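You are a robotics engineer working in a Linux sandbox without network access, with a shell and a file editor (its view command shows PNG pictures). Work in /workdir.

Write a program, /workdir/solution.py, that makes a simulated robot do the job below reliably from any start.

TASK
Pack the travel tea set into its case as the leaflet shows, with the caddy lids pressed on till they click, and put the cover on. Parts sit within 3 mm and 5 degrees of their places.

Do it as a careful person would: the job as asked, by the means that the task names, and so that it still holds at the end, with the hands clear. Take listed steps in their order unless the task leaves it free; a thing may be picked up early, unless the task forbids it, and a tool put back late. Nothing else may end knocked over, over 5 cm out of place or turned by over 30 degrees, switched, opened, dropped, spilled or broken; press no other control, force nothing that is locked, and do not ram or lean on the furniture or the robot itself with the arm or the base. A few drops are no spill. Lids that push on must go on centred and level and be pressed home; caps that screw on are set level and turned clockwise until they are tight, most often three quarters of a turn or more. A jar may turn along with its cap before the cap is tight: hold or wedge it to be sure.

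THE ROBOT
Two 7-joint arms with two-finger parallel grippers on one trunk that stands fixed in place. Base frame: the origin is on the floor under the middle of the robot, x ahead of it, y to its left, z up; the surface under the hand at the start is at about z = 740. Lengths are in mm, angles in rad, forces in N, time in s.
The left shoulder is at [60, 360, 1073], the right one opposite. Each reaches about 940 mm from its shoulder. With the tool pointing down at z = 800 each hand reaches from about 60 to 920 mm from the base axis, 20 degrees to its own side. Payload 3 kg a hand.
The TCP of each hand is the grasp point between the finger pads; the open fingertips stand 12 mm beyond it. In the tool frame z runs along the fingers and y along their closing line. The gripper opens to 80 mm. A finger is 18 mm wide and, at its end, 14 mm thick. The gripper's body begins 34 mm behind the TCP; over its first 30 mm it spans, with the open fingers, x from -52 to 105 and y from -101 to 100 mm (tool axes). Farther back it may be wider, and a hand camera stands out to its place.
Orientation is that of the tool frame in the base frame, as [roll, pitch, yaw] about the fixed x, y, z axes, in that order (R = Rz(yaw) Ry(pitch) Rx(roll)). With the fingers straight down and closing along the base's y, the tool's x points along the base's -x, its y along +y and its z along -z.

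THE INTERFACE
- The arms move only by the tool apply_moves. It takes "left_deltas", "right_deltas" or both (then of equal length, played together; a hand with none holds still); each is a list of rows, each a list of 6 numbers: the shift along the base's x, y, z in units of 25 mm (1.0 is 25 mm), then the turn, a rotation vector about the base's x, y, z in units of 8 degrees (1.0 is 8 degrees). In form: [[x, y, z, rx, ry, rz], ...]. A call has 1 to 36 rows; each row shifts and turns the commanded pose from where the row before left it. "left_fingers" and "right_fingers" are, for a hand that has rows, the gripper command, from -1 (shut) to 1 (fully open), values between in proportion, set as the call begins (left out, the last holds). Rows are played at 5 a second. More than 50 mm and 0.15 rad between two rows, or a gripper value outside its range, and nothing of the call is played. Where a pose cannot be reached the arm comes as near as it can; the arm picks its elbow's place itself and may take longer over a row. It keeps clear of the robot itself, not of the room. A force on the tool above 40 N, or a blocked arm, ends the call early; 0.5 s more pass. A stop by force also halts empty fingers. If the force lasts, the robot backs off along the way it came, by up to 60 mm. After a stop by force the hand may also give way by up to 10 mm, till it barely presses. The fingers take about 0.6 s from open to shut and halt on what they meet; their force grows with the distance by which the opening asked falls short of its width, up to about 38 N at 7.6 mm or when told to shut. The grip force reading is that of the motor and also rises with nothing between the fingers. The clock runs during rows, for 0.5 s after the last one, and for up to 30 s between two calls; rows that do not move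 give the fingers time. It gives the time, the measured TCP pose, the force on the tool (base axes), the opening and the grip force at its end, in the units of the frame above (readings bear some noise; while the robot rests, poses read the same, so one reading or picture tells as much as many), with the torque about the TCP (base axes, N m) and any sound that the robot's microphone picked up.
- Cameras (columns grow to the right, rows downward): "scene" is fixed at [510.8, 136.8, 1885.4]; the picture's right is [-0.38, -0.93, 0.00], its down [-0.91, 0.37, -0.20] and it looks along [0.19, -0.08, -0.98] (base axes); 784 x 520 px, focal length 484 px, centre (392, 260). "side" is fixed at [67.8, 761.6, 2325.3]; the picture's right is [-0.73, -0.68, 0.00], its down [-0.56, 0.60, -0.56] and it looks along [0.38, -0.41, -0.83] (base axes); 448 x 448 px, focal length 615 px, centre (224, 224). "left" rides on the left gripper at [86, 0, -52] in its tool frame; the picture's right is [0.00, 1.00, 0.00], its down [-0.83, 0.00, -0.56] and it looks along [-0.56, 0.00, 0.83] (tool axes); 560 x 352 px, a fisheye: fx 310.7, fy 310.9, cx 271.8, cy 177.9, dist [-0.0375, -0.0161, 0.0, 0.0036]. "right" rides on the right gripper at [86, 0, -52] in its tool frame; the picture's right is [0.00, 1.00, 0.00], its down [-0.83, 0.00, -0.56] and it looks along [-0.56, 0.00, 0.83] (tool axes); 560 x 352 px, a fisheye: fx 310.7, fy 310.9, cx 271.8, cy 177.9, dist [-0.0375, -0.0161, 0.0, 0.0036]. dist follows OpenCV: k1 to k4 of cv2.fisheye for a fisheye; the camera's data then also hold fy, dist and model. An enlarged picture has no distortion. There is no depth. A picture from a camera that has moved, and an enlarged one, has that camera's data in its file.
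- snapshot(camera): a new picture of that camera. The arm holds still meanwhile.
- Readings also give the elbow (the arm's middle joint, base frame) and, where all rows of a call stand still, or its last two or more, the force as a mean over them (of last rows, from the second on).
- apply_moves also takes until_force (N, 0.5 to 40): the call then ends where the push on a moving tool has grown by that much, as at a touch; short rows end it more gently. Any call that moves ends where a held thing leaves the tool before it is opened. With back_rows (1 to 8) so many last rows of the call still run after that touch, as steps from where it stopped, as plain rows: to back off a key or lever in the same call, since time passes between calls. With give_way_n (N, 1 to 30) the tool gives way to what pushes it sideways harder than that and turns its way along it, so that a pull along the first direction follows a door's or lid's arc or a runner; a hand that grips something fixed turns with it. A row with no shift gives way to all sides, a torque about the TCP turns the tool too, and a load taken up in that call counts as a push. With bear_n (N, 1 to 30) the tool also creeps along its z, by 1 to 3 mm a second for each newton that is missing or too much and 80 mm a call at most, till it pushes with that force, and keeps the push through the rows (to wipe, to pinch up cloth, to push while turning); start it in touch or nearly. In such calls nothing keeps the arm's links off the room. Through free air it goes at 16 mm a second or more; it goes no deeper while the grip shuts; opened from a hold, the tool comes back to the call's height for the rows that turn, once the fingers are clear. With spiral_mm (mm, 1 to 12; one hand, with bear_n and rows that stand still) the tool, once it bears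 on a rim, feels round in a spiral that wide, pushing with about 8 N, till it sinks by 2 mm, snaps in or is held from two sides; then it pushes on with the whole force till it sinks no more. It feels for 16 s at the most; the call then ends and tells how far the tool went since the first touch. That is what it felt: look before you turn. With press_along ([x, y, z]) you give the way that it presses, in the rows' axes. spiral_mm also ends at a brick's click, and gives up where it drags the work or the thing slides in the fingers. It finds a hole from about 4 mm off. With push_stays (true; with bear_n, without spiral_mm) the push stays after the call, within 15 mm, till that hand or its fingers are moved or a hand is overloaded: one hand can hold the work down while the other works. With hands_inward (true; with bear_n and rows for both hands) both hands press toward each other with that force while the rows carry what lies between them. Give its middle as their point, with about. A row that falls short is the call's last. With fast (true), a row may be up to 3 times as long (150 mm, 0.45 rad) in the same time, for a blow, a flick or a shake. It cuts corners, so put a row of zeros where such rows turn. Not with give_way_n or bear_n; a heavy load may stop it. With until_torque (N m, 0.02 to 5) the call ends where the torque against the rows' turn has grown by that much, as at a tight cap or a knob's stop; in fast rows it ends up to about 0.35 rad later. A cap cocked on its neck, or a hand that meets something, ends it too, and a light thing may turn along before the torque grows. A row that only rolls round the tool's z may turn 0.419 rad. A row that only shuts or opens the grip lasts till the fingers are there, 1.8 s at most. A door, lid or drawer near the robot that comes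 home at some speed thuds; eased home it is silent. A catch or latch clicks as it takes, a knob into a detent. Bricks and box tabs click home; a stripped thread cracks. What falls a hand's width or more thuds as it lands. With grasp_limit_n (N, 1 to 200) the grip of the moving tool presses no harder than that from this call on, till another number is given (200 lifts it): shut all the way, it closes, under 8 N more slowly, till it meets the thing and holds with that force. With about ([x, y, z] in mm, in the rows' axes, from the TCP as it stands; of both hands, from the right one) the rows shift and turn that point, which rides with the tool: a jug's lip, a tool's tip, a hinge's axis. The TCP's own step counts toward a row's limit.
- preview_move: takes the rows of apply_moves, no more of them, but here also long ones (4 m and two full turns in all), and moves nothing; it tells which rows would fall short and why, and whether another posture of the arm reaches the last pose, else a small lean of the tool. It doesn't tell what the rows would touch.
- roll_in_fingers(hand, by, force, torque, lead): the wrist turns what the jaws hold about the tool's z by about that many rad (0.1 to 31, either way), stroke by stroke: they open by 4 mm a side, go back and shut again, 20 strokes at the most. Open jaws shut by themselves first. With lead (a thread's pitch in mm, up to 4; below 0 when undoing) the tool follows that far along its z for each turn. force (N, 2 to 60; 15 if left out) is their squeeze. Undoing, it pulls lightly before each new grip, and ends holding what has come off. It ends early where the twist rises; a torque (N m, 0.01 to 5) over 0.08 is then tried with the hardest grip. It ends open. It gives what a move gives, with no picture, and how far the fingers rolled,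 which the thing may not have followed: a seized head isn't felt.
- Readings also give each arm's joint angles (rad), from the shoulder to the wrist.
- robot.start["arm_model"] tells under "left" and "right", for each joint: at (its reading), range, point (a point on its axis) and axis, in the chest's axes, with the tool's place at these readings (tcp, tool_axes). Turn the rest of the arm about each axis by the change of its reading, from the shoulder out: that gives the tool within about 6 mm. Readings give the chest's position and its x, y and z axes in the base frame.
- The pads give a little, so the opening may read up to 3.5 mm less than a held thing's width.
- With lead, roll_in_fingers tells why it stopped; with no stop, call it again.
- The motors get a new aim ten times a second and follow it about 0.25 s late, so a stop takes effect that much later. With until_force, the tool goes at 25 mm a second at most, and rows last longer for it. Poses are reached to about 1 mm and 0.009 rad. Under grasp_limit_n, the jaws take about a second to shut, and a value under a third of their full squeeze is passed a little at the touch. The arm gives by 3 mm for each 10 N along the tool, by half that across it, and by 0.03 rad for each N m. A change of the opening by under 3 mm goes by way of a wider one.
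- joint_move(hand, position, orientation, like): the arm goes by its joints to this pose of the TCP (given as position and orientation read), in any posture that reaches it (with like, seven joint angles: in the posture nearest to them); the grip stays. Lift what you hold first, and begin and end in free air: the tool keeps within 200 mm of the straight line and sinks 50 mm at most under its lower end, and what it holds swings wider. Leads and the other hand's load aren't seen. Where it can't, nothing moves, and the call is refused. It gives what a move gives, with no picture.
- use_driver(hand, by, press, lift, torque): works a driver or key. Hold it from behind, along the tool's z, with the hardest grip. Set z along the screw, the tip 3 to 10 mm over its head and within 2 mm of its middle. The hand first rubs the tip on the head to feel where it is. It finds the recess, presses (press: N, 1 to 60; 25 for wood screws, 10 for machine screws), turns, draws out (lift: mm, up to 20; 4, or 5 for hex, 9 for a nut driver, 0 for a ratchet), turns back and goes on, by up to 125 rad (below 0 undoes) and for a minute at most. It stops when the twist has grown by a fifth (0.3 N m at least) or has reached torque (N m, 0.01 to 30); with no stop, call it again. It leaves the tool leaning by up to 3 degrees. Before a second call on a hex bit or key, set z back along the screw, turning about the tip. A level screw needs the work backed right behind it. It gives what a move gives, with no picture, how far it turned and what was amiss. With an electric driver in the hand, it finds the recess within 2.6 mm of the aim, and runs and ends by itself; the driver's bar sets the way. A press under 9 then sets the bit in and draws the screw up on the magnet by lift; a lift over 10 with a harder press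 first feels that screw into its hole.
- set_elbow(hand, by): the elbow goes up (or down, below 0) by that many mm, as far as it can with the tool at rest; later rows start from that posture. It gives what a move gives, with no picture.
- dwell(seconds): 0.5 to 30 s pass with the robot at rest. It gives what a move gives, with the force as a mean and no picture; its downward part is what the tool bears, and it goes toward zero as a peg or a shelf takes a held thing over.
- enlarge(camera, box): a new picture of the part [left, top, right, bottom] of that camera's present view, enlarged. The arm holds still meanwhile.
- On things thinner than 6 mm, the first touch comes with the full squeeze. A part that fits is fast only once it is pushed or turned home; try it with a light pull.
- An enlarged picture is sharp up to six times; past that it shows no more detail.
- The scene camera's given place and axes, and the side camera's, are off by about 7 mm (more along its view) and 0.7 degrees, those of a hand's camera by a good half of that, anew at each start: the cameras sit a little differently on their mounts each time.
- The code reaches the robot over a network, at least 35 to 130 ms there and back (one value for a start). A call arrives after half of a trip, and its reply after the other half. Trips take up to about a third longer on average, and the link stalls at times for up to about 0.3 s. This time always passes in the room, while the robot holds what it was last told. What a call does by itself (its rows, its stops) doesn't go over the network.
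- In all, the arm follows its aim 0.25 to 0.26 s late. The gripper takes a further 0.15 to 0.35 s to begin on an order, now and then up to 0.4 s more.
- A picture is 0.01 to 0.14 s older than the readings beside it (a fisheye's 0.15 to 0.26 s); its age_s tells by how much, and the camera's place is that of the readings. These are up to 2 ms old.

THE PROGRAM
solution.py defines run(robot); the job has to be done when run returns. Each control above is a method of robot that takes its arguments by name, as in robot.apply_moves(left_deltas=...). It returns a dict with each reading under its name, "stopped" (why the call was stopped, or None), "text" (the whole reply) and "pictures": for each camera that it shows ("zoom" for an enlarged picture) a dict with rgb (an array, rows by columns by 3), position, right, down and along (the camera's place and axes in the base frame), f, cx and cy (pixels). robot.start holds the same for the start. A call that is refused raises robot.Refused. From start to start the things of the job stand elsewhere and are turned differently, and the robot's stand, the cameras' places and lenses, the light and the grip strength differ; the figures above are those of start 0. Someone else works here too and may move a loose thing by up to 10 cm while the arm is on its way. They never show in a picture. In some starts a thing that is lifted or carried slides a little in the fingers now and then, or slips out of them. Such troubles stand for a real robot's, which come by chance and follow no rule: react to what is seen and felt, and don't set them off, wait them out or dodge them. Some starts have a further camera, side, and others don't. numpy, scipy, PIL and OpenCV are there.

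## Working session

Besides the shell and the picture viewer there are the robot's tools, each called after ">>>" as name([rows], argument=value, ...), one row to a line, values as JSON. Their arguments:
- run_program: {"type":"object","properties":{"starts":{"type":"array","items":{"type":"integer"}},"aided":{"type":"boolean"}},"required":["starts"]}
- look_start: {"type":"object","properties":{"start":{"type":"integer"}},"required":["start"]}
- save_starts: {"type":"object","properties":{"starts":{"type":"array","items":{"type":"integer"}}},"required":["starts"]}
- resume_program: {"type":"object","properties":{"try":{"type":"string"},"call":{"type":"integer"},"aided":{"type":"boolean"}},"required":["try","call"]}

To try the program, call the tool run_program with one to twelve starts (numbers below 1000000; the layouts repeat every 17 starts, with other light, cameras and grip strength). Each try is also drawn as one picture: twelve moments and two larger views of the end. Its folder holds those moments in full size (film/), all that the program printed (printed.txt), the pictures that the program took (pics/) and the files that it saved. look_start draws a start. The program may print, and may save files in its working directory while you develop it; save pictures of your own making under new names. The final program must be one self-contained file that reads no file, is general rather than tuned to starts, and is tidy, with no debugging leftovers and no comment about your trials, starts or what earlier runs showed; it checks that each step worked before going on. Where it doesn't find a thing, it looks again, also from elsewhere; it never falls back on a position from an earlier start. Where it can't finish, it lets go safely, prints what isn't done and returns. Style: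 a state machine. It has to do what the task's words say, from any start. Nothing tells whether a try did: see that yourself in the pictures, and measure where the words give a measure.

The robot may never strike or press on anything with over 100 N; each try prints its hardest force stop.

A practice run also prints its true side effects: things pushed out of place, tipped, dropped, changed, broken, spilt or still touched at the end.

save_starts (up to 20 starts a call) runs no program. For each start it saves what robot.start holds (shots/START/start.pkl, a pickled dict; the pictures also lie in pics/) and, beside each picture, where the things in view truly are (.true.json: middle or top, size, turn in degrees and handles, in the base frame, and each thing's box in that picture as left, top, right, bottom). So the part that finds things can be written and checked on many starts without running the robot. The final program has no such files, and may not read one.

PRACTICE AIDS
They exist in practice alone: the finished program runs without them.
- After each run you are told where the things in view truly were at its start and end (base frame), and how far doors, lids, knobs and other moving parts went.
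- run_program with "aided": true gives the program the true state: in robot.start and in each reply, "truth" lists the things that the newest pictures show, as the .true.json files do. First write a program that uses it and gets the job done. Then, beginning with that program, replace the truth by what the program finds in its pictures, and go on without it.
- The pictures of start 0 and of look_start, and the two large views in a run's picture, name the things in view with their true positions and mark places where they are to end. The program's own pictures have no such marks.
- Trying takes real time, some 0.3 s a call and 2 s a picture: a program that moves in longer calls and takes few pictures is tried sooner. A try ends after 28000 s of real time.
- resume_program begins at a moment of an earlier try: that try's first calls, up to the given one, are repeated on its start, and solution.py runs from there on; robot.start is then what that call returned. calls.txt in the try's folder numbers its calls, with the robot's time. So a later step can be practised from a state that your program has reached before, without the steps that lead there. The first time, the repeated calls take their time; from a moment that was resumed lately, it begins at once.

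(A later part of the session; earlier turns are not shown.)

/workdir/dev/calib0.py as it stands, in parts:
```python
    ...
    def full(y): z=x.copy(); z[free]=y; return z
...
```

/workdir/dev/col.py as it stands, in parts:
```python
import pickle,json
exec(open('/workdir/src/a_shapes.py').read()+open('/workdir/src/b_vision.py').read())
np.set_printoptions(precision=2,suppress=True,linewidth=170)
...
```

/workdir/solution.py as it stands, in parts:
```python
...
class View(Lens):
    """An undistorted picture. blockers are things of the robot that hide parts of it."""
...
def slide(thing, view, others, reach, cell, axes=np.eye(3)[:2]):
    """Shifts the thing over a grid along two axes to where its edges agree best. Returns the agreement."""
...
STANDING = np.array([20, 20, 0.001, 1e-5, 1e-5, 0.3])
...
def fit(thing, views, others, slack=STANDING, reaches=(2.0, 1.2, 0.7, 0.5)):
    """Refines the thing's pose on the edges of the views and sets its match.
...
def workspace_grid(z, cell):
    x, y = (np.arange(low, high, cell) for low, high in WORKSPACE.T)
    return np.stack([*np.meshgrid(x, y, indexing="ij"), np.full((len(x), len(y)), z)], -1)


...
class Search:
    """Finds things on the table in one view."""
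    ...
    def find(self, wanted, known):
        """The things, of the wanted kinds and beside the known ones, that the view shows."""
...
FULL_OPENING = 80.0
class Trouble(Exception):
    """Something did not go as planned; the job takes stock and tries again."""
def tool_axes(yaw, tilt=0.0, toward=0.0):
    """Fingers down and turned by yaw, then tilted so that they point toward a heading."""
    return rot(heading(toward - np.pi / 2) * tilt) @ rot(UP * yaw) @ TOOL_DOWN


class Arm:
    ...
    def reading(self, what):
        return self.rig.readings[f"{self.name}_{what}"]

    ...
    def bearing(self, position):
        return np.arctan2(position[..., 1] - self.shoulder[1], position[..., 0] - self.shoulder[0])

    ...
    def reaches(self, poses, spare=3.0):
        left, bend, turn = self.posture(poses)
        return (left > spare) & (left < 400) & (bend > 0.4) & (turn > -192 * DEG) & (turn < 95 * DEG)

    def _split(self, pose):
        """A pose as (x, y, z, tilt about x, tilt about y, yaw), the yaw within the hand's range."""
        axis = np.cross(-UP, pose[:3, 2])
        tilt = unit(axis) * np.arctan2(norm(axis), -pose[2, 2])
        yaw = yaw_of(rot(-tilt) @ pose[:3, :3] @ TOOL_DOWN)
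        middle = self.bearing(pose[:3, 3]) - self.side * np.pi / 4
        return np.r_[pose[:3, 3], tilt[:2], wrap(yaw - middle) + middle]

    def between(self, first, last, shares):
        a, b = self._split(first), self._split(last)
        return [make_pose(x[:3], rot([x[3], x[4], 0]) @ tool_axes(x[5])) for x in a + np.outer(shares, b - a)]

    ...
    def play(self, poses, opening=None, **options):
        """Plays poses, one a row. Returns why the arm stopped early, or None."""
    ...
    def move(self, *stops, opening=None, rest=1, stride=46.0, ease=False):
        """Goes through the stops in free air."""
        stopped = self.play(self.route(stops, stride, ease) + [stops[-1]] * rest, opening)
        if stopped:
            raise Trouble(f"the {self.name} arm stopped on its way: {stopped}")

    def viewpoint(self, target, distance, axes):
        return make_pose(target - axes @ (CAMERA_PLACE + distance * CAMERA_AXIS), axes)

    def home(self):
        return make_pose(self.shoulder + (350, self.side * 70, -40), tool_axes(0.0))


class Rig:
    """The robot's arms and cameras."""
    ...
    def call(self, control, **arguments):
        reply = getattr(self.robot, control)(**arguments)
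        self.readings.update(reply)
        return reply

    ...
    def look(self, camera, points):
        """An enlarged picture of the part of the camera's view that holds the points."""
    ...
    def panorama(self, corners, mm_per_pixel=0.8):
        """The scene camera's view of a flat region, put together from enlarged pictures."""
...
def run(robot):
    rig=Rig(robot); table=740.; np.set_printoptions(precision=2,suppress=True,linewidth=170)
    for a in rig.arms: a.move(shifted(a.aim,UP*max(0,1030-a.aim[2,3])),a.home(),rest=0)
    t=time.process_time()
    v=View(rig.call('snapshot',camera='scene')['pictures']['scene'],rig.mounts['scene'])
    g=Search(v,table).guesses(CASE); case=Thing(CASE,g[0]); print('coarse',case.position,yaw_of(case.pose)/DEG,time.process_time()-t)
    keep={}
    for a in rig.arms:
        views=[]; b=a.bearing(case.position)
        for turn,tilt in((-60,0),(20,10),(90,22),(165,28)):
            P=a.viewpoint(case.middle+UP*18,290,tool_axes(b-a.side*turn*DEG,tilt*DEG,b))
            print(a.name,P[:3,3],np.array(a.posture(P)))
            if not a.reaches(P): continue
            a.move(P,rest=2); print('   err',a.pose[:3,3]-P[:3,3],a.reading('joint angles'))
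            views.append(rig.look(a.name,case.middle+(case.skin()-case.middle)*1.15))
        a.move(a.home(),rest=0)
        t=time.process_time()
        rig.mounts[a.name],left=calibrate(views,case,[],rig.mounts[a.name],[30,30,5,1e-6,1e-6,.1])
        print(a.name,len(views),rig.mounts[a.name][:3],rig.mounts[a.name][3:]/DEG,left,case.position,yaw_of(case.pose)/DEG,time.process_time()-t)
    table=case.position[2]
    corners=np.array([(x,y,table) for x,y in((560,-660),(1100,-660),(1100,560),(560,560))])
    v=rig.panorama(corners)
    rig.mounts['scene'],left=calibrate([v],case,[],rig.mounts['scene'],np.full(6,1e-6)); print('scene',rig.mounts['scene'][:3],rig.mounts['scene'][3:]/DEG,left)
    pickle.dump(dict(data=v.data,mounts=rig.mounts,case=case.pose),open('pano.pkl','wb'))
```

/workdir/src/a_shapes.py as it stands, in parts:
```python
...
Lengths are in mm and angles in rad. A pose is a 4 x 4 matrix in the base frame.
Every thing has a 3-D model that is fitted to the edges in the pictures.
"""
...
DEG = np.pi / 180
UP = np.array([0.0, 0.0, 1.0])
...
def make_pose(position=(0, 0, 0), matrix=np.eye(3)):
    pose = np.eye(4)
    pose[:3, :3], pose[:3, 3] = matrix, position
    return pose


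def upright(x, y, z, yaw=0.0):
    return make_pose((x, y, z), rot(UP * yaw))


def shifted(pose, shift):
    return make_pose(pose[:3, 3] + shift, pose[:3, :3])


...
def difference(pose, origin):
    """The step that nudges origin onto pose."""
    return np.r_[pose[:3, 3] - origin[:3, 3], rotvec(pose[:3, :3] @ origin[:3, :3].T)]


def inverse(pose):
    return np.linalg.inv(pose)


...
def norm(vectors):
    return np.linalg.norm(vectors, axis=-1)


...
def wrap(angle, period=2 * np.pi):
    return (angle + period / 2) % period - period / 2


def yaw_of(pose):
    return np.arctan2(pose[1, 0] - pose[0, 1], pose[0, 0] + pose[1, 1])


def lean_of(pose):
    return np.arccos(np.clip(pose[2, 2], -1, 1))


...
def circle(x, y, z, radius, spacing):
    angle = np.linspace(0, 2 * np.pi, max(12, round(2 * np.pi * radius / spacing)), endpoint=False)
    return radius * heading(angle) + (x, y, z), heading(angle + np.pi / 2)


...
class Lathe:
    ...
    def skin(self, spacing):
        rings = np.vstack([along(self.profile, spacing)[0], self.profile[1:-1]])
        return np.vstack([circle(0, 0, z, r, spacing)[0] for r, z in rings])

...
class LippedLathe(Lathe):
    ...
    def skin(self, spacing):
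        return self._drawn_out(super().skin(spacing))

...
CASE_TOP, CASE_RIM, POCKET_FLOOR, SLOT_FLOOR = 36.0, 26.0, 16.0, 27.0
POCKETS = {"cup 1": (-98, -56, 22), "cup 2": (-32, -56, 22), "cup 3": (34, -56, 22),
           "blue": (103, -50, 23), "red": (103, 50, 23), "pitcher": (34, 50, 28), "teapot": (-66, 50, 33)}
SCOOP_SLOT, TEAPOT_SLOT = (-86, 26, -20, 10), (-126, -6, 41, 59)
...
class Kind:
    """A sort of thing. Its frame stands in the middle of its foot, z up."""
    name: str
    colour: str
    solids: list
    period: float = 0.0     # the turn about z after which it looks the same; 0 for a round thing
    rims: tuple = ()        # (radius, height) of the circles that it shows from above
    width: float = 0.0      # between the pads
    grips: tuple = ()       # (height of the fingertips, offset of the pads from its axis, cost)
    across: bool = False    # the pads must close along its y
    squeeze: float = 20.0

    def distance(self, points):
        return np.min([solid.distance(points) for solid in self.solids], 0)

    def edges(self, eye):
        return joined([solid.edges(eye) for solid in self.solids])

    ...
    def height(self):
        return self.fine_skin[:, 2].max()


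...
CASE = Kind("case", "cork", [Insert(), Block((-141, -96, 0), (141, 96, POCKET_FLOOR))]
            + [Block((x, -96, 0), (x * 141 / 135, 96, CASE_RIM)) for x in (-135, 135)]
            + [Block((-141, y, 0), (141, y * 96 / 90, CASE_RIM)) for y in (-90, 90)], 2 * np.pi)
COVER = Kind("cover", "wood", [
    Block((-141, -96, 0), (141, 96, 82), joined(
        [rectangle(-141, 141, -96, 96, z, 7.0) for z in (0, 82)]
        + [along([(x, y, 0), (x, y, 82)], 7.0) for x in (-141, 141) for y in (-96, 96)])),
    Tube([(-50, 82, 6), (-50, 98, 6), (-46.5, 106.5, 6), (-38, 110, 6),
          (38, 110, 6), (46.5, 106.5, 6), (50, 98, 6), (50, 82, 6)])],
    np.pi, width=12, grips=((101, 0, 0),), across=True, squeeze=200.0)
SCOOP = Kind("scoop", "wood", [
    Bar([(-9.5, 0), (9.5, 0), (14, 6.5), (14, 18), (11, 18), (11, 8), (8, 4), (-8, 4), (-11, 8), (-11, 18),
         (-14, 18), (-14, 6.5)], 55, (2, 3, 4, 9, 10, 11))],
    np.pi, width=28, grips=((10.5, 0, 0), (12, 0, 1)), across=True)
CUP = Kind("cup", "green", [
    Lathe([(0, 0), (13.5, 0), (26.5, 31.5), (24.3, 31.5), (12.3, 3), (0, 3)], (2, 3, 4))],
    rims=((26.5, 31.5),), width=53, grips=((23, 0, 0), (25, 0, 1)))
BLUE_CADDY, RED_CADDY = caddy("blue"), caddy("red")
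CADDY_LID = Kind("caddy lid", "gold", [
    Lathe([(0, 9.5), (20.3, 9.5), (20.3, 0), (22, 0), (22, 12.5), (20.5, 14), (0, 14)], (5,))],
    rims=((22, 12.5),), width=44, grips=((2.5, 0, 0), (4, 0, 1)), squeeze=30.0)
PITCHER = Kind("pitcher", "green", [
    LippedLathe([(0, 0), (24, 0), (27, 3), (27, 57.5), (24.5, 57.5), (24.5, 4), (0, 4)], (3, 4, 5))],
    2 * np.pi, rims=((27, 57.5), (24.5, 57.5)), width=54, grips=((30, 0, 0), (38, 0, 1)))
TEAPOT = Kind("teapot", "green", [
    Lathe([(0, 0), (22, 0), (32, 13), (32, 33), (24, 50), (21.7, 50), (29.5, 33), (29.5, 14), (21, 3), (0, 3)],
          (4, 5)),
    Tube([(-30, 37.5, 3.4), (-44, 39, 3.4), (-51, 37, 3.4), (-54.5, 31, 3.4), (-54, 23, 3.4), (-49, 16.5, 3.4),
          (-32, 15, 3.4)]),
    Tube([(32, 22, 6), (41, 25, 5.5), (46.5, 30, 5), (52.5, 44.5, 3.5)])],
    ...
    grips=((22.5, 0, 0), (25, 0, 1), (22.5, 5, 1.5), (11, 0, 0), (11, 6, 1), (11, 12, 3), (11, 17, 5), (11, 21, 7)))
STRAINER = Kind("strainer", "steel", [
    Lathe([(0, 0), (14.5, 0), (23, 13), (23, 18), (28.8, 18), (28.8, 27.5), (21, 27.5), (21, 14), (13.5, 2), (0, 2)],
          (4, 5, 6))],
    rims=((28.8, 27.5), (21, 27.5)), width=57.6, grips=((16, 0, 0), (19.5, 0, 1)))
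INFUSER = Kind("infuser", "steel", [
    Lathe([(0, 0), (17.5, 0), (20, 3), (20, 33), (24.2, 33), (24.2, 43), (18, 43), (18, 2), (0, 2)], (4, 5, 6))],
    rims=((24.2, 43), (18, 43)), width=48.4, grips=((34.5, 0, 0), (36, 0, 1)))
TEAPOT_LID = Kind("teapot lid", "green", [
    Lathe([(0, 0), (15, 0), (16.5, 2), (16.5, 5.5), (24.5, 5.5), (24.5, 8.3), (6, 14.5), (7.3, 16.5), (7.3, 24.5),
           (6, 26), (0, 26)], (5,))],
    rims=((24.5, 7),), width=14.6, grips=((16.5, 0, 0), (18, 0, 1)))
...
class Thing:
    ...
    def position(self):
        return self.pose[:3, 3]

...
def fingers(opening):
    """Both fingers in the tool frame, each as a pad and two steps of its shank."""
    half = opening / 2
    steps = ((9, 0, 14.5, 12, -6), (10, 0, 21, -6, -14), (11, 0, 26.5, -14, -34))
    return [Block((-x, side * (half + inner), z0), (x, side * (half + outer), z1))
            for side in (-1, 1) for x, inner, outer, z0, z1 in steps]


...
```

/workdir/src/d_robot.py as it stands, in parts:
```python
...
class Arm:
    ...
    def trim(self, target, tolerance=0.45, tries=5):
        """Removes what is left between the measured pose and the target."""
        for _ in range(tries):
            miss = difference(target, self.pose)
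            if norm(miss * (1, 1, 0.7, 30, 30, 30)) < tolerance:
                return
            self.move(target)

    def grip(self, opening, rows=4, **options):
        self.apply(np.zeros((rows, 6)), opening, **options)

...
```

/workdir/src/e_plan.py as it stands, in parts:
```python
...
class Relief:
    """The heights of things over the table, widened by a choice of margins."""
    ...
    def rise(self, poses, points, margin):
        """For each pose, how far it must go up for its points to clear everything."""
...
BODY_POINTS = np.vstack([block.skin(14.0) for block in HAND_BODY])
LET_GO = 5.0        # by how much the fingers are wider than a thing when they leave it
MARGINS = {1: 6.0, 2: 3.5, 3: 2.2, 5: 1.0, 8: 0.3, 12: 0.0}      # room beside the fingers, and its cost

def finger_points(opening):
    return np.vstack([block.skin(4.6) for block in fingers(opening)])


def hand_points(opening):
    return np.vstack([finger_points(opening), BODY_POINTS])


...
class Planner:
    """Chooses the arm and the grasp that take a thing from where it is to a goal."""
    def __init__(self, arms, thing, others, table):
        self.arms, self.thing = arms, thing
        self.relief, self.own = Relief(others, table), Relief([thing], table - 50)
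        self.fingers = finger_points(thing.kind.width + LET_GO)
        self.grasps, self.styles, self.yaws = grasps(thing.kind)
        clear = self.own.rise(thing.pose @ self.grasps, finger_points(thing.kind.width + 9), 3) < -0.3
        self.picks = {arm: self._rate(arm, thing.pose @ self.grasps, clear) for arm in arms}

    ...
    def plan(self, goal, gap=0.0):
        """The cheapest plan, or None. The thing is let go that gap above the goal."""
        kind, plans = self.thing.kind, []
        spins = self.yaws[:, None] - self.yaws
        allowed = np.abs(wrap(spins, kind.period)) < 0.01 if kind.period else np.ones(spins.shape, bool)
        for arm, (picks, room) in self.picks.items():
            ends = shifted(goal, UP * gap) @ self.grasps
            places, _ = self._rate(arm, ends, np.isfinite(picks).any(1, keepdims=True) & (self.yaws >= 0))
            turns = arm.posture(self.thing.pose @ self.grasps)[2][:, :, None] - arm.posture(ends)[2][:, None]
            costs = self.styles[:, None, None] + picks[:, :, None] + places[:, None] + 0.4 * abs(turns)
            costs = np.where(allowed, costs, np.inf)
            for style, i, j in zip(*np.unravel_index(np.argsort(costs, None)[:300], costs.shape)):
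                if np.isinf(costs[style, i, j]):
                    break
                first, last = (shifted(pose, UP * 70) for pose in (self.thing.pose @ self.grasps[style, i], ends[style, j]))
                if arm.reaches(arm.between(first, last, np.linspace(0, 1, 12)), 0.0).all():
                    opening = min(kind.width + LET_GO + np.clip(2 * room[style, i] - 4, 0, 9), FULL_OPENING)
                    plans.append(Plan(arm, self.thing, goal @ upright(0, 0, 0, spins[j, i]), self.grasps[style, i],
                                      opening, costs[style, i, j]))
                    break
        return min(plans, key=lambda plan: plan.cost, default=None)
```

```bash
cd /workdir && python - <<'EOF'
p='src/a_shapes.py'; s=open(p).read()
s=s.replace("    across: bool = False ","    spread: float = 5.0     # by how much the fingers open to leave it\n    across: bool = False ")
s=s.replace("grips=((101, 0, 0),), ","grips=((101, 0, 0),), spread=20.0, ")
s=s.replace("grips=((10.5, 0, 0), (12, 0, 1)), across=True)","across=True,\n    grips=((11, 0, 0), (12.5, 0, 1), (11, 12, 0.5), (11, 24, 1.2), (11, 34, 2.2), (11, 44, 4)))")
open(p,'w').write(s)
p='src/e_plan.py'; s=open(p).read()
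s=s.replace("LET_GO = 5.0        # by how much the fingers are wider than a thing when they leave it\n","")
s=s.replace("self.fingers = finger_points(thing.kind.width + LET_GO)","self.opening = thing.kind.width + thing.kind.spread\n        self.fingers = finger_points(self.opening)")
s=s.replace("finger_points(thing.kind.width + 9)","finger_points(self.opening + 4)")
s=s.replace("min(kind.width + LET_GO + np.clip","min(self.opening + np.clip")
open(p,'w').write(s)
EOF
cat > src/f_job.py <<'EOF'


# ---------------------------------------------------------------- the job

TABLE = 740.0       # about; the hand cameras measure it
CUP_NESTING = 6.5


@dataclass(eq=False)
class Slot:
    """A place in the case, as the leaflet shows it."""
    step: int
    name: str
    kind: Kind
    place: tuple            # x, y and z in the case's frame
    host: "Slot" = None     # the slot whose thing it rests on
    gap: float = 0.0        # how far above its place it is let go
    thing: Thing = None     # what has been packed there
    failures: int = 0


def leaflet_slots():
    def pocket(step, name, kind, key):
        return Slot(step, name, kind, (*POCKETS[key][:2], POCKET_FLOOR))

    def on(step, name, kind, host, height, gap=0.0):
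        return Slot(step, name, kind, tuple(np.add(host.place, UP * height)), host, gap)

    cups = [pocket(3, f"lower cup {i}", CUP, f"cup {i}") for i in (1, 2, 3)]
    blue, red = pocket(5, "blue caddy", BLUE_CADDY, "blue"), pocket(5, "red caddy", RED_CADDY, "red")
    pitcher, teapot = pocket(7, "pitcher", PITCHER, "pitcher"), pocket(7, "teapot", TEAPOT, "teapot")
    infuser = on(8, "infuser", INFUSER, teapot, 17.0)
    return [Slot(2, "scoop", SCOOP, (np.mean(SCOOP_SLOT[:2]), np.mean(SCOOP_SLOT[2:]), SLOT_FLOOR)), *cups,
            *(on(4, f"upper cup {i}", CUP, cup, CUP_NESTING, 3.0) for i, cup in enumerate(cups, 1)), blue, red,
            *(on(6, f"lid of the {tin.name}", CADDY_LID, tin, 50.0) for tin in (blue, red)), pitcher, teapot,
            on(8, "strainer", STRAINER, pitcher, 39.5), infuser, on(9, "teapot lid", TEAPOT_LID, infuser, 37.5),
            Slot(10, "cover", COVER, (0, 0, CASE_RIM))]


class State(Enum):
    CALIBRATE = auto()
    SURVEY = auto()
    CHOOSE = auto()
    APPROACH = auto()
    GRASP = auto()
    CARRY = auto()
    SEAT = auto()
    RELEASE = auto()
    PRESS = auto()
    VERIFY = auto()
    RECOVER = auto()
    FINISH = auto()
    DONE = auto()


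HELD = np.array([3, 3, 3, 0.1, 0.1, 0.1])
SETTLED = np.array([2, 2, 1, 0.03, 0.03, 0.05])


def surroundings(point, radius, height):
    return np.vstack([circle(*point[:2], point[2] + z, radius, radius / 3)[0] for z in (0, height)])


class Job:
    """The state machine. Each state is a method that returns the next state, or raises Trouble."""

    def __init__(self, robot):
        self.rig, self.slots, self.table = Rig(robot), leaflet_slots(), TABLE
        self.case, self.loose, self.table_top = None, [], None
        self.slot = self.plan = self.held = None
        self.troubles = 0

    def run(self):
        state = State.CALIBRATE
        while state is not State.DONE:
            try:
                state = getattr(self, state.name.lower())()
            except (Trouble, self.rig.robot.Refused) as trouble:
                print(f"{state.name.lower()}: {trouble}")
                state = State.DONE if state is State.FINISH else State.RECOVER

    # ---- what is where

    @property
    def arm(self):
        return self.plan.arm

    def packed(self):
        return [slot.thing for slot in self.slots if slot.thing]

    def others(self, *but):
        return [thing for thing in [self.case, *self.packed(), *self.loose] if thing and thing not in but]

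    def goal(self, slot):
        goal = self.case.pose @ upright(*slot.place)
        if slot.host and slot.host.thing:
            goal[:2, 3] = carry(slot.host.thing.pose, UP * slot.host.kind.height)[:2]
        return goal

    def move_case(self, pose):
        """Takes a new pose of the case, and with it all that is packed."""
        change = pose @ inverse(self.case.pose)
        for thing in [self.case, *self.packed()]:
            thing.pose = change @ thing.pose

    def refit(self, thing, views, slack, reach=4.0, least=0.42):
        """Fits a thing anew near its known pose. Returns whether it is there."""
        trial, others = Thing(thing.kind, thing.pose), self.others(thing)
        if reach:
            slide(trial, views[0], others, reach, max(0.5, reach / 8))
        if fit(trial, views, others, slack) < least:
            return False
        if thing is self.case:
            self.move_case(trial.pose)
        thing.pose, thing.match = trial.pose, trial.match
        return True

    # ---- moves that keep clear of the things

    def travel(self, arm, target, opening=None):
        """Up, across and down to the target, high enough for the hand and what it holds."""
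        relief = Relief(self.others(self.held), self.table)
        points = hand_points(FULL_OPENING if self.held is None else arm.width)
        if self.held:
            points = np.vstack([points, carry(inverse(self.plan.grasp), self.held.kind.skin)])
        path = arm.between(arm.pose, target, np.linspace(0, 1, 40))
        level = (path[:, 2, 3] + relief.rise(path, points, 16)).max() + 12
        stops = [shifted(pose, UP * (level - pose[2, 3])) for pose in (arm.pose, target)]
        stops = [stop for stop, pose in zip(stops, (arm.pose, target)) if level > pose[2, 3] + 1]
        arm.move(*stops, target, opening=opening, stride=46.0 if self.held is None else 32.0, rest=2)

    def park(self, arms):
        for arm in arms:
            if norm(arm.pose[:3, 3] - arm.home()[:3, 3]) > 20:
                lift = max(self.table + 170 - arm.pose[2, 3], 0)
                arm.move(shifted(arm.pose, UP * lift), arm.home(), rest=0)

    def look_around(self, point, radius=85.0, height=60.0):
        return self.rig.look(self.arm.name, surroundings(point, radius, height))

    # ---- the states

    def calibrate(self):
        """Finds the case, and on it the corrections of the cameras' mounts and the table's height."""
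        self.park(self.rig.arms)
        scene = View(self.rig.call("snapshot", camera="scene")["pictures"]["scene"], self.rig.mounts["scene"])
        guesses = Search(scene, self.table).guesses(CASE)
        if not guesses:
            raise Trouble("the case is not in sight")
        case, slack = Thing(CASE, guesses[0]), [30, 30, 5, 1e-6, 1e-6, 0.1]
        for arm in self.rig.arms:
            views = []
            for turn, tilt, lean, aside, distance in ((-40, -8, 0, 0, 280), (10, 0, -22, -110, 270),
                                                      (10, 0, 22, 110, 270), (90, 0, 14 * arm.side, 0, 260),
                                                      (160, 18, 0, 0, 230)):
                axes = tool_axes(arm.bearing(case.position) - arm.side * turn * DEG, tilt * DEG, lean * DEG)
                pose = arm.viewpoint(case.position + UP * CASE_TOP + aside * axes[:, 1] * (1, 1, 0), distance, axes)
                if arm.reaches(pose, 15):
                    arm.move(pose, rest=2)
                    views.append(self.rig.look(arm.name, case.middle + 1.2 * (case.skin() - case.middle)))
            self.park([arm])
            self.rig.mounts[arm.name], misfit = calibrate(views, case, [], self.rig.mounts[arm.name], slack)
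            if misfit > 0.6 or len(views) < 3:
                raise Trouble(f"the {arm.name} camera's views of the case do not agree")
            slack = [30, 30, 0.3, 1e-6, 1e-6, 0.1]
        self.case, self.table = case, case.position[2]
        view = self.rig.panorama(case.middle + 1.3 * (case.skin() - case.middle))
        self.rig.mounts["scene"], _ = calibrate([view], case, [], self.rig.mounts["scene"], np.full(6, 1e-6))
        return State.SURVEY

    def missing(self):
        wanted = [slot.kind for slot in self.slots if not slot.thing]
        for thing in self.loose:
            wanted.remove(thing.kind)
        return wanted

    def survey(self):
        """Finds every thing that is still to be packed."""
        self.park(self.rig.arms)
        view = self.rig.panorama(workspace_grid(self.table, 20.0).reshape(-1, 3))
        self.loose = []
        self.loose = Search(view, self.table).find(self.missing(), self.others())
        if self.table_top is None:
            self.table_top = cv2.convexHull(np.float32([thing.position[:2] for thing in self.others()]))
        if self.missing():
            raise Trouble("not found: " + ", ".join(kind.name for kind in self.missing()))
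        return State.CHOOSE

    def choose(self):
        """Takes the easiest thing of the leaflet's next step."""
        open_slots = [slot for slot in self.slots if not slot.thing]
        if not open_slots:
            return State.FINISH
        due, options = [slot for slot in open_slots if slot.step == open_slots[0].step], []
        for slot in {slot.kind: slot for slot in reversed(due)}.values():
            goal = self.goal(slot)
            for thing in sorted((t for t in self.loose if t.kind is slot.kind), key=lambda t: norm(t.position - goal[:3, 3]))[:2]:
                plan = Planner(self.rig.arms, thing, self.others(thing), self.table).plan(goal, slot.gap)
                if plan:
                    options.append((plan, slot))
        if options:
            self.plan, self.slot = min(options, key=lambda option: option[0].cost)
        else:
            self.plan, self.slot = self.staging_plan(due[0]), None
        return State.APPROACH

    def staging_plan(self, slot):
        """A move of a thing to a free spot of the table from which it can be packed."""
        thing = next(thing for thing in self.loose if thing.kind is slot.kind)
        others = self.others(thing)
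        planner, plans = Planner(self.rig.arms, thing, others, self.table), []
        spots = [spot for spot in workspace_grid(self.table, 35.0).reshape(-1, 3)
                 if cv2.pointPolygonTest(self.table_top, tuple(spot[:2]), True) > 10
                 and min(norm(spot[:2] - arm.shoulder[:2]) for arm in self.rig.arms) < 750]
        for spot in sorted(spots, key=lambda spot: norm(spot - thing.position)):
            for yaw in {yaw_of(thing.pose), yaw_of(self.case.pose)} if thing.kind.period else {0.0}:
                goal = upright(*spot, yaw)
                first = planner.relief.rise(goal, thing.kind.skin, 16) < 1 and planner.plan(goal)
                second = first and Planner(self.rig.arms, Thing(thing.kind, first.goal), others, self.table).plan(
                    self.goal(slot), slot.gap)
                if second:
                    plans.append((first.cost + second.cost, first))
            if len(plans) >= 5:
                break
        if not plans:
            raise Trouble(f"no way to take the {slot.name}")
        return min(plans, key=lambda pair: pair[0])[1]

    def approach(self):
        """Hovers over the thing and measures where it is."""
        arm, thing = self.arm, self.plan.thing
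        self.park([other for other in self.rig.arms if other is not arm])
        pick = thing.pose @ self.plan.grasp
        self.travel(arm, shifted(pick, UP * (thing.position[2] + thing.kind.height + 45 - pick[2, 3])), self.plan.opening)
        view = self.look_around(thing.position, thing.kind.radius + 20, thing.kind.height)
        standing = abs(thing.position[2] - self.table) < 0.5 and lean_of(thing.pose) < 0.01
        if not self.refit(thing, [view], STANDING if standing else SETTLED, 8.0):
            raise Trouble(f"the {thing.kind.name} is not where it was")
        return State.GRASP

    def grasp(self):
        arm, thing = self.arm, self.plan.thing
        pick = thing.pose @ self.plan.grasp
        above = shifted(pick, UP * (thing.position[2] + thing.kind.height + 16 - pick[2, 3]))
        arm.move(above)
        arm.trim(above, 0.8, 2)
        if arm.play([pick], 8.0, until_force=7.0):
            raise Trouble(f"the fingers met something beside the {thing.kind.name}")
        arm.trim(pick, 0.7, 2)
        self.plan.grasp = inverse(thing.pose) @ arm.pose
        arm.grip(0.0, 6, grasp_limit_n=thing.kind.squeeze)
        if not -6 < arm.width - thing.kind.width < 3.5:
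            raise Trouble(f"the fingers closed to {arm.width:.0f} mm on the {thing.kind.name}")
        self.held = thing
        return State.CARRY

    def destination(self):
        """The held thing's goal, turned as planned."""
        if not self.slot:
            return self.plan.goal
        goal = self.goal(self.slot)
        spin = yaw_of(self.plan.goal) - yaw_of(goal)
        period = self.held.kind.period
        return goal @ upright(0, 0, self.slot.gap, spin - wrap(spin, period) if period else spin)

    def carry(self):
        """Brings the thing over its place, and measures both."""
        arm, thing = self.arm, self.held
        goal = self.destination()
        clear = Relief(self.others(thing), self.table).rise(goal, thing.kind.skin, 8)
        self.travel(arm, shifted(goal, UP * (clear + 14)) @ self.plan.grasp)
        thing.pose = arm.pose @ inverse(self.plan.grasp)
        view = self.look_around(goal[:3, 3], max(85.0, thing.kind.radius), clear + 14 + thing.kind.height)
        if not self.refit(thing, [view], HELD, 3.0):
            raise Trouble(f"the {thing.kind.name} is not in the fingers as it was")
        self.plan.grasp = inverse(thing.pose) @ arm.pose
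        if self.slot and not self.refit(self.case, [view], STANDING):
            raise Trouble("the case is not where it was")
        return State.SEAT

    def seat(self):
        """Lowers the thing until it sits."""
        arm, thing = self.arm, self.held
        goal = self.destination()
        seated = goal @ self.plan.grasp
        above = shifted(seated, UP * (Relief(self.others(thing), self.table).rise(goal, thing.kind.skin, 3) + 3))
        arm.move(above)
        arm.trim(above)
        gap = self.slot.gap if self.slot else 0.0
        arm.play([shifted(seated, -UP * (0 if gap else 2))], 5.0, until_force=5.0)
        thing.pose = arm.pose @ inverse(self.plan.grasp)
        short = thing.position[2] - goal[2, 3]
        if short > 2.5 and thing.kind is not CADDY_LID:
            raise Trouble(f"the {thing.kind.name} stopped {short:.0f} mm short of its place")
        thing.pose = shifted(goal, -UP * gap)
        return State.RELEASE

    def release(self):
        arm, thing = self.arm, self.held
        arm.grip(thing.kind.width + thing.kind.spread)
        self.held = None
        arm.move(shifted(arm.pose, UP * (thing.position[2] + thing.kind.height + 45 - arm.pose[2, 3])), stride=20.0, rest=2)
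        return State.PRESS if self.slot and thing.kind is CADDY_LID else State.VERIFY

    def press(self):
        """Presses a caddy lid home with the shut fingers."""
        arm, lid = self.arm, self.plan.thing
        self.look_around(lid.position, 60.0, 20.0)
        top = carry(lid.pose, UP * lid.kind.height)
        pose = make_pose(top + UP * 12, tool_axes(arm._split(arm.pose)[3]))
        arm.move(shifted(pose, UP * 14), opening=0.0, rest=2)
        arm.play([shifted(pose, -UP * 14)], 1.5, until_force=35.0)
        arm.move(shifted(pose, UP * 45), opening=60.0, rest=2)
        return State.VERIFY

    def verify(self):
        """Looks whether the thing sits in its place."""
        thing = self.plan.thing
        view = self.look_around(thing.position, max(75.0, thing.kind.radius), thing.kind.height)
        if self.slot:
            self.refit(self.case, [view], STANDING)
        if not self.refit(thing, [view], SETTLED if self.slot else STANDING):
            raise Trouble(f"the {thing.kind.name} is not where it was put")
        if self.slot:
            miss = inverse(self.case.pose @ upright(*self.slot.place)) @ thing.pose
            print(self.slot.name, miss[:3, 3].round(1), round(lean_of(miss) / DEG, 1), round(yaw_of(miss) / DEG, 1), round(thing.match, 2))
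            self.loose.remove(thing)
            self.slot.thing = thing
        return State.CHOOSE

    def recover(self):
        return State.FINISH

    def finish(self):
        return State.DONE


def run(robot):
    Job(robot).run()
EOF
cat > dev/wrap.py <<'EOF'


# ======================= DEV WRAPPER (not part of the final program)
import time as _time, pickle as _pickle, traceback as _tb, builtins as _bi
np.set_printoptions(precision=1, suppress=True, linewidth=200)
_log = open("log.txt", "w", buffering=1)
def _w(*a): _bi.print(*a, file=_log)
def print(*a): _bi.print(*a); _w("##", *a)
_D = dict(n=0, truth=None, job=None, fits=0)
_call = Rig.call
def _c(self, control, **k):
    r = _call(self, control, **k); _D["n"] += 1
    if r.get("truth"): _D["truth"] = r["truth"]
    if control not in ("enlarge", "snapshot"):
        for a in self.arms:
            if f"{a.name}_deltas" in k or k.get("hand") == a.name:
                rows = np.array(k.get(f"{a.name}_deltas", np.zeros((1, 6))))
                o = {x: v for x, v in k.items() if "deltas" not in x}
                snd = [l for l in r["text"].split("\n") if "sound" in l.lower() or "heard" in l.lower() or "micro" in l.lower()]
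                _w(f"  c{_D['n']} t{r['t']:.1f} {a.name[0]} n{len(rows)} d{rows.sum(0)[:3]*25} -> {a.pose[:3,3]} ytl{a._split(a.pose)[3:]/DEG} F{np.array(a.reading('contact_force'))} w{a.width} g{a.reading('gripper_force')}", o or "", r["stopped"] or "", snd or "")
                if r["stopped"] or snd: _open_text.write(f"--- c{_D['n']}\n{list(r)}\n{r['text']}\n")
    for cam, data in r.get("pictures", {}).items(): data["call"] = _D["n"]
    return r
_open_text = open("texts.txt", "w", buffering=1)
Rig.call = _c
_refit = Job.refit
def _rf(self, thing, views, *a, **k):
    before = thing.pose.copy(); others = self.others(thing)
    state = dict(kind=thing.kind.name, pose=before, others=[(o.kind.name, o.pose.copy()) for o in others], args=a, kw=k,
                 views=[(dict(v.data, rgb=cv2.imencode(".png", v.data["rgb"])[1]), v.axes, v.eye, [(b.kind.solids[0].low, b.kind.solids[0].high, b.pose) for b in v.blockers]) for v in views])
    ok = _refit(self, thing, views, *a, **k); d = difference(thing.pose, before); _D["fits"] += 1
    state.update(ok=ok, after=thing.pose.copy()); tag = f"f{_D['fits']:03d}_{_D.get('state','')}_{thing.kind.name.replace(' ','_')}"
    _pickle.dump(state, open(tag + ".pkl", "wb"))
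    _w(f"  {tag} c{views[0].data.get('call')} ok={ok} m{thing.match:.2f} at{thing.position} yaw{yaw_of(thing.pose)/DEG:.2f} lean{lean_of(thing.pose)/DEG:.1f} moved{d[:3]} {d[3:]/DEG}")
    return ok
Job.refit = _rf
def _state(name):
    f = getattr(Job, name)
    def g(self):
        _D["state"] = name; t = _time.process_time()
        _w(f"{name.upper()} {self.slot.name if self.slot else ''}")
        r = f(self)
        if name == "choose" and self.plan and r is not State.FINISH:
            _w(f"  plan {self.plan.arm.name} {self.plan.thing.kind.name} at{self.plan.thing.position} to{self.plan.goal[:3,3]} cost{self.plan.cost:.1f} grasp{self.plan.grasp[:3,3]} open{self.plan.opening} cpu{_time.process_time()-t:.1f}")
        if name == "calibrate": _w("  case", self.case.position.round(2).tolist(), yaw_of(self.case.pose)/DEG, {k: np.r_[v[:3], v[3:]/DEG].round(2).tolist() for k, v in self.rig.mounts.items()})
        if name == "survey": _w("  " + "; ".join(f"{t.kind.name} {t.position} {yaw_of(t.pose)/DEG:.0f} m{t.match:.2f}" for t in self.loose))
        if r is not State.DONE and name in ("choose", "verify", "carry", "grasp", "release"):
            _pickle.dump(dict(next=r.name, table=self.table, top=self.table_top, mounts=self.rig.mounts, case=self.case.pose, loose=[(t.kind.name, t.pose) for t in self.loose],
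                packed=[s.thing.pose if s.thing else None for s in self.slots]), open(f"s{_D['n']:03d}_{name}.pkl", "wb")) if name == "verify" else None
        return r
    setattr(Job, name, g)
for _s in State:
    if _s is not State.DONE: _state(_s.name.lower())
def run(robot):
    try: Job(robot).run()
    except Exception:
        _w(_tb.format_exc()); _bi.print(_tb.format_exc()[-700:])
EOF
cat > mk.sh <<'EOF'
#!/bin/bash
cd /workdir; cat src/*.py ${1:+dev/$1.py} ${2:+dev/$2.py} > solution.py; python -m py_compile solution.py && wc -l solution.py
EOF
chmod +x mk.sh; ./mk.sh wrap; C=8 python dev/t3.py 1 4 5
```

```text
1460 solution.py
1 18s 
4 18s teapot:NONE
5 17s cup:l c9.2 t8; teapot:NONE; infuser:r c8.3 t35
```

>>> run_program(starts=[1])

```text
start 1: the program ran to its end; ended at 100 s after 35 calls; force stops 0; side effects: none; picture: runs/006_start1/film.png
truly, at the start (base frame, mm): tea case middle [741.0, -70.0, 758.0], turned -90.0 degrees; small teapot middle [919.0, -213.0, 765.0], turned -64.0 degrees; tall infuser middle [903.0, -364.0, 761.0], turned -86.0 degrees; small teapot lid middle [825.0, -264.0, 753.0], turned -88.0 degrees; tea pitcher middle [821.0, -372.0, 769.0], turned -81.0 degrees; shallow strainer middle [884.0, -478.0, 753.0], turned -62.0 degrees; tasting cup middle [635.0, 171.0, 756.0], turned -90.0 degrees; tasting cup middle [663.0, 257.0, 756.0], turned -77.0 degrees; tasting cup middle [643.0, 348.0, 756.0], turned -111.0 degrees; tasting cup middle [753.0, 157.0, 756.0], turned -102.0 degrees; tasting cup middle [759.0, 231.0, 756.0], turned -95.0 degrees; tasting cup middle [761.0, 363.0, 756.0], turned -102.0 degrees; red tea caddy middle [743.0, -265.0, 769.0], turned -102.0 degrees; blue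 tea caddy middle [719.0, -330.0, 769.0], turned -86.0 degrees; tea scoop middle [732.0, -446.0, 749.0], turned 14.0 degrees; case cover middle [918.0, 298.0, 799.0], turned -92.0 degrees
truly, at the end (base frame, mm): tea case middle [741.0, -70.0, 758.0], turned -90.0 degrees; small teapot middle [919.0, -213.0, 765.0], turned -64.0 degrees; tall infuser middle [903.0, -364.0, 761.0], turned -86.0 degrees; small teapot lid middle [825.0, -264.0, 753.0], turned -88.0 degrees; tea pitcher middle [821.0, -372.0, 769.0], turned -81.0 degrees; shallow strainer middle [884.0, -478.0, 753.0], turned -62.0 degrees; tasting cup middle [635.0, 171.0, 756.0], turned -90.0 degrees; tasting cup middle [663.0, 257.0, 756.0], turned -77.0 degrees; tasting cup middle [643.0, 348.0, 756.0], turned -111.0 degrees; tasting cup middle [753.0, 157.0, 756.0], turned -102.0 degrees; tasting cup middle [759.0, 231.0, 756.0], turned -95.0 degrees; tasting cup middle [761.0, 363.0, 756.0], turned -102.0 degrees; red tea caddy middle [743.0, -265.0, 769.0], turned -102.0 degrees; blue tea caddy middle [719.0, -330.0, 769.0], turned -86.0 degrees; tea scoop middle [706.0, -444.0, 749.0], turned 11.0 degrees; case cover middle [918.0, 298.0, 799.0], turned -92.0 degrees
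carry: the right arm did not get where it was sent: stopped in row 9 (right hand): the held thing left the tool; the commanded pose is now the measured one
```

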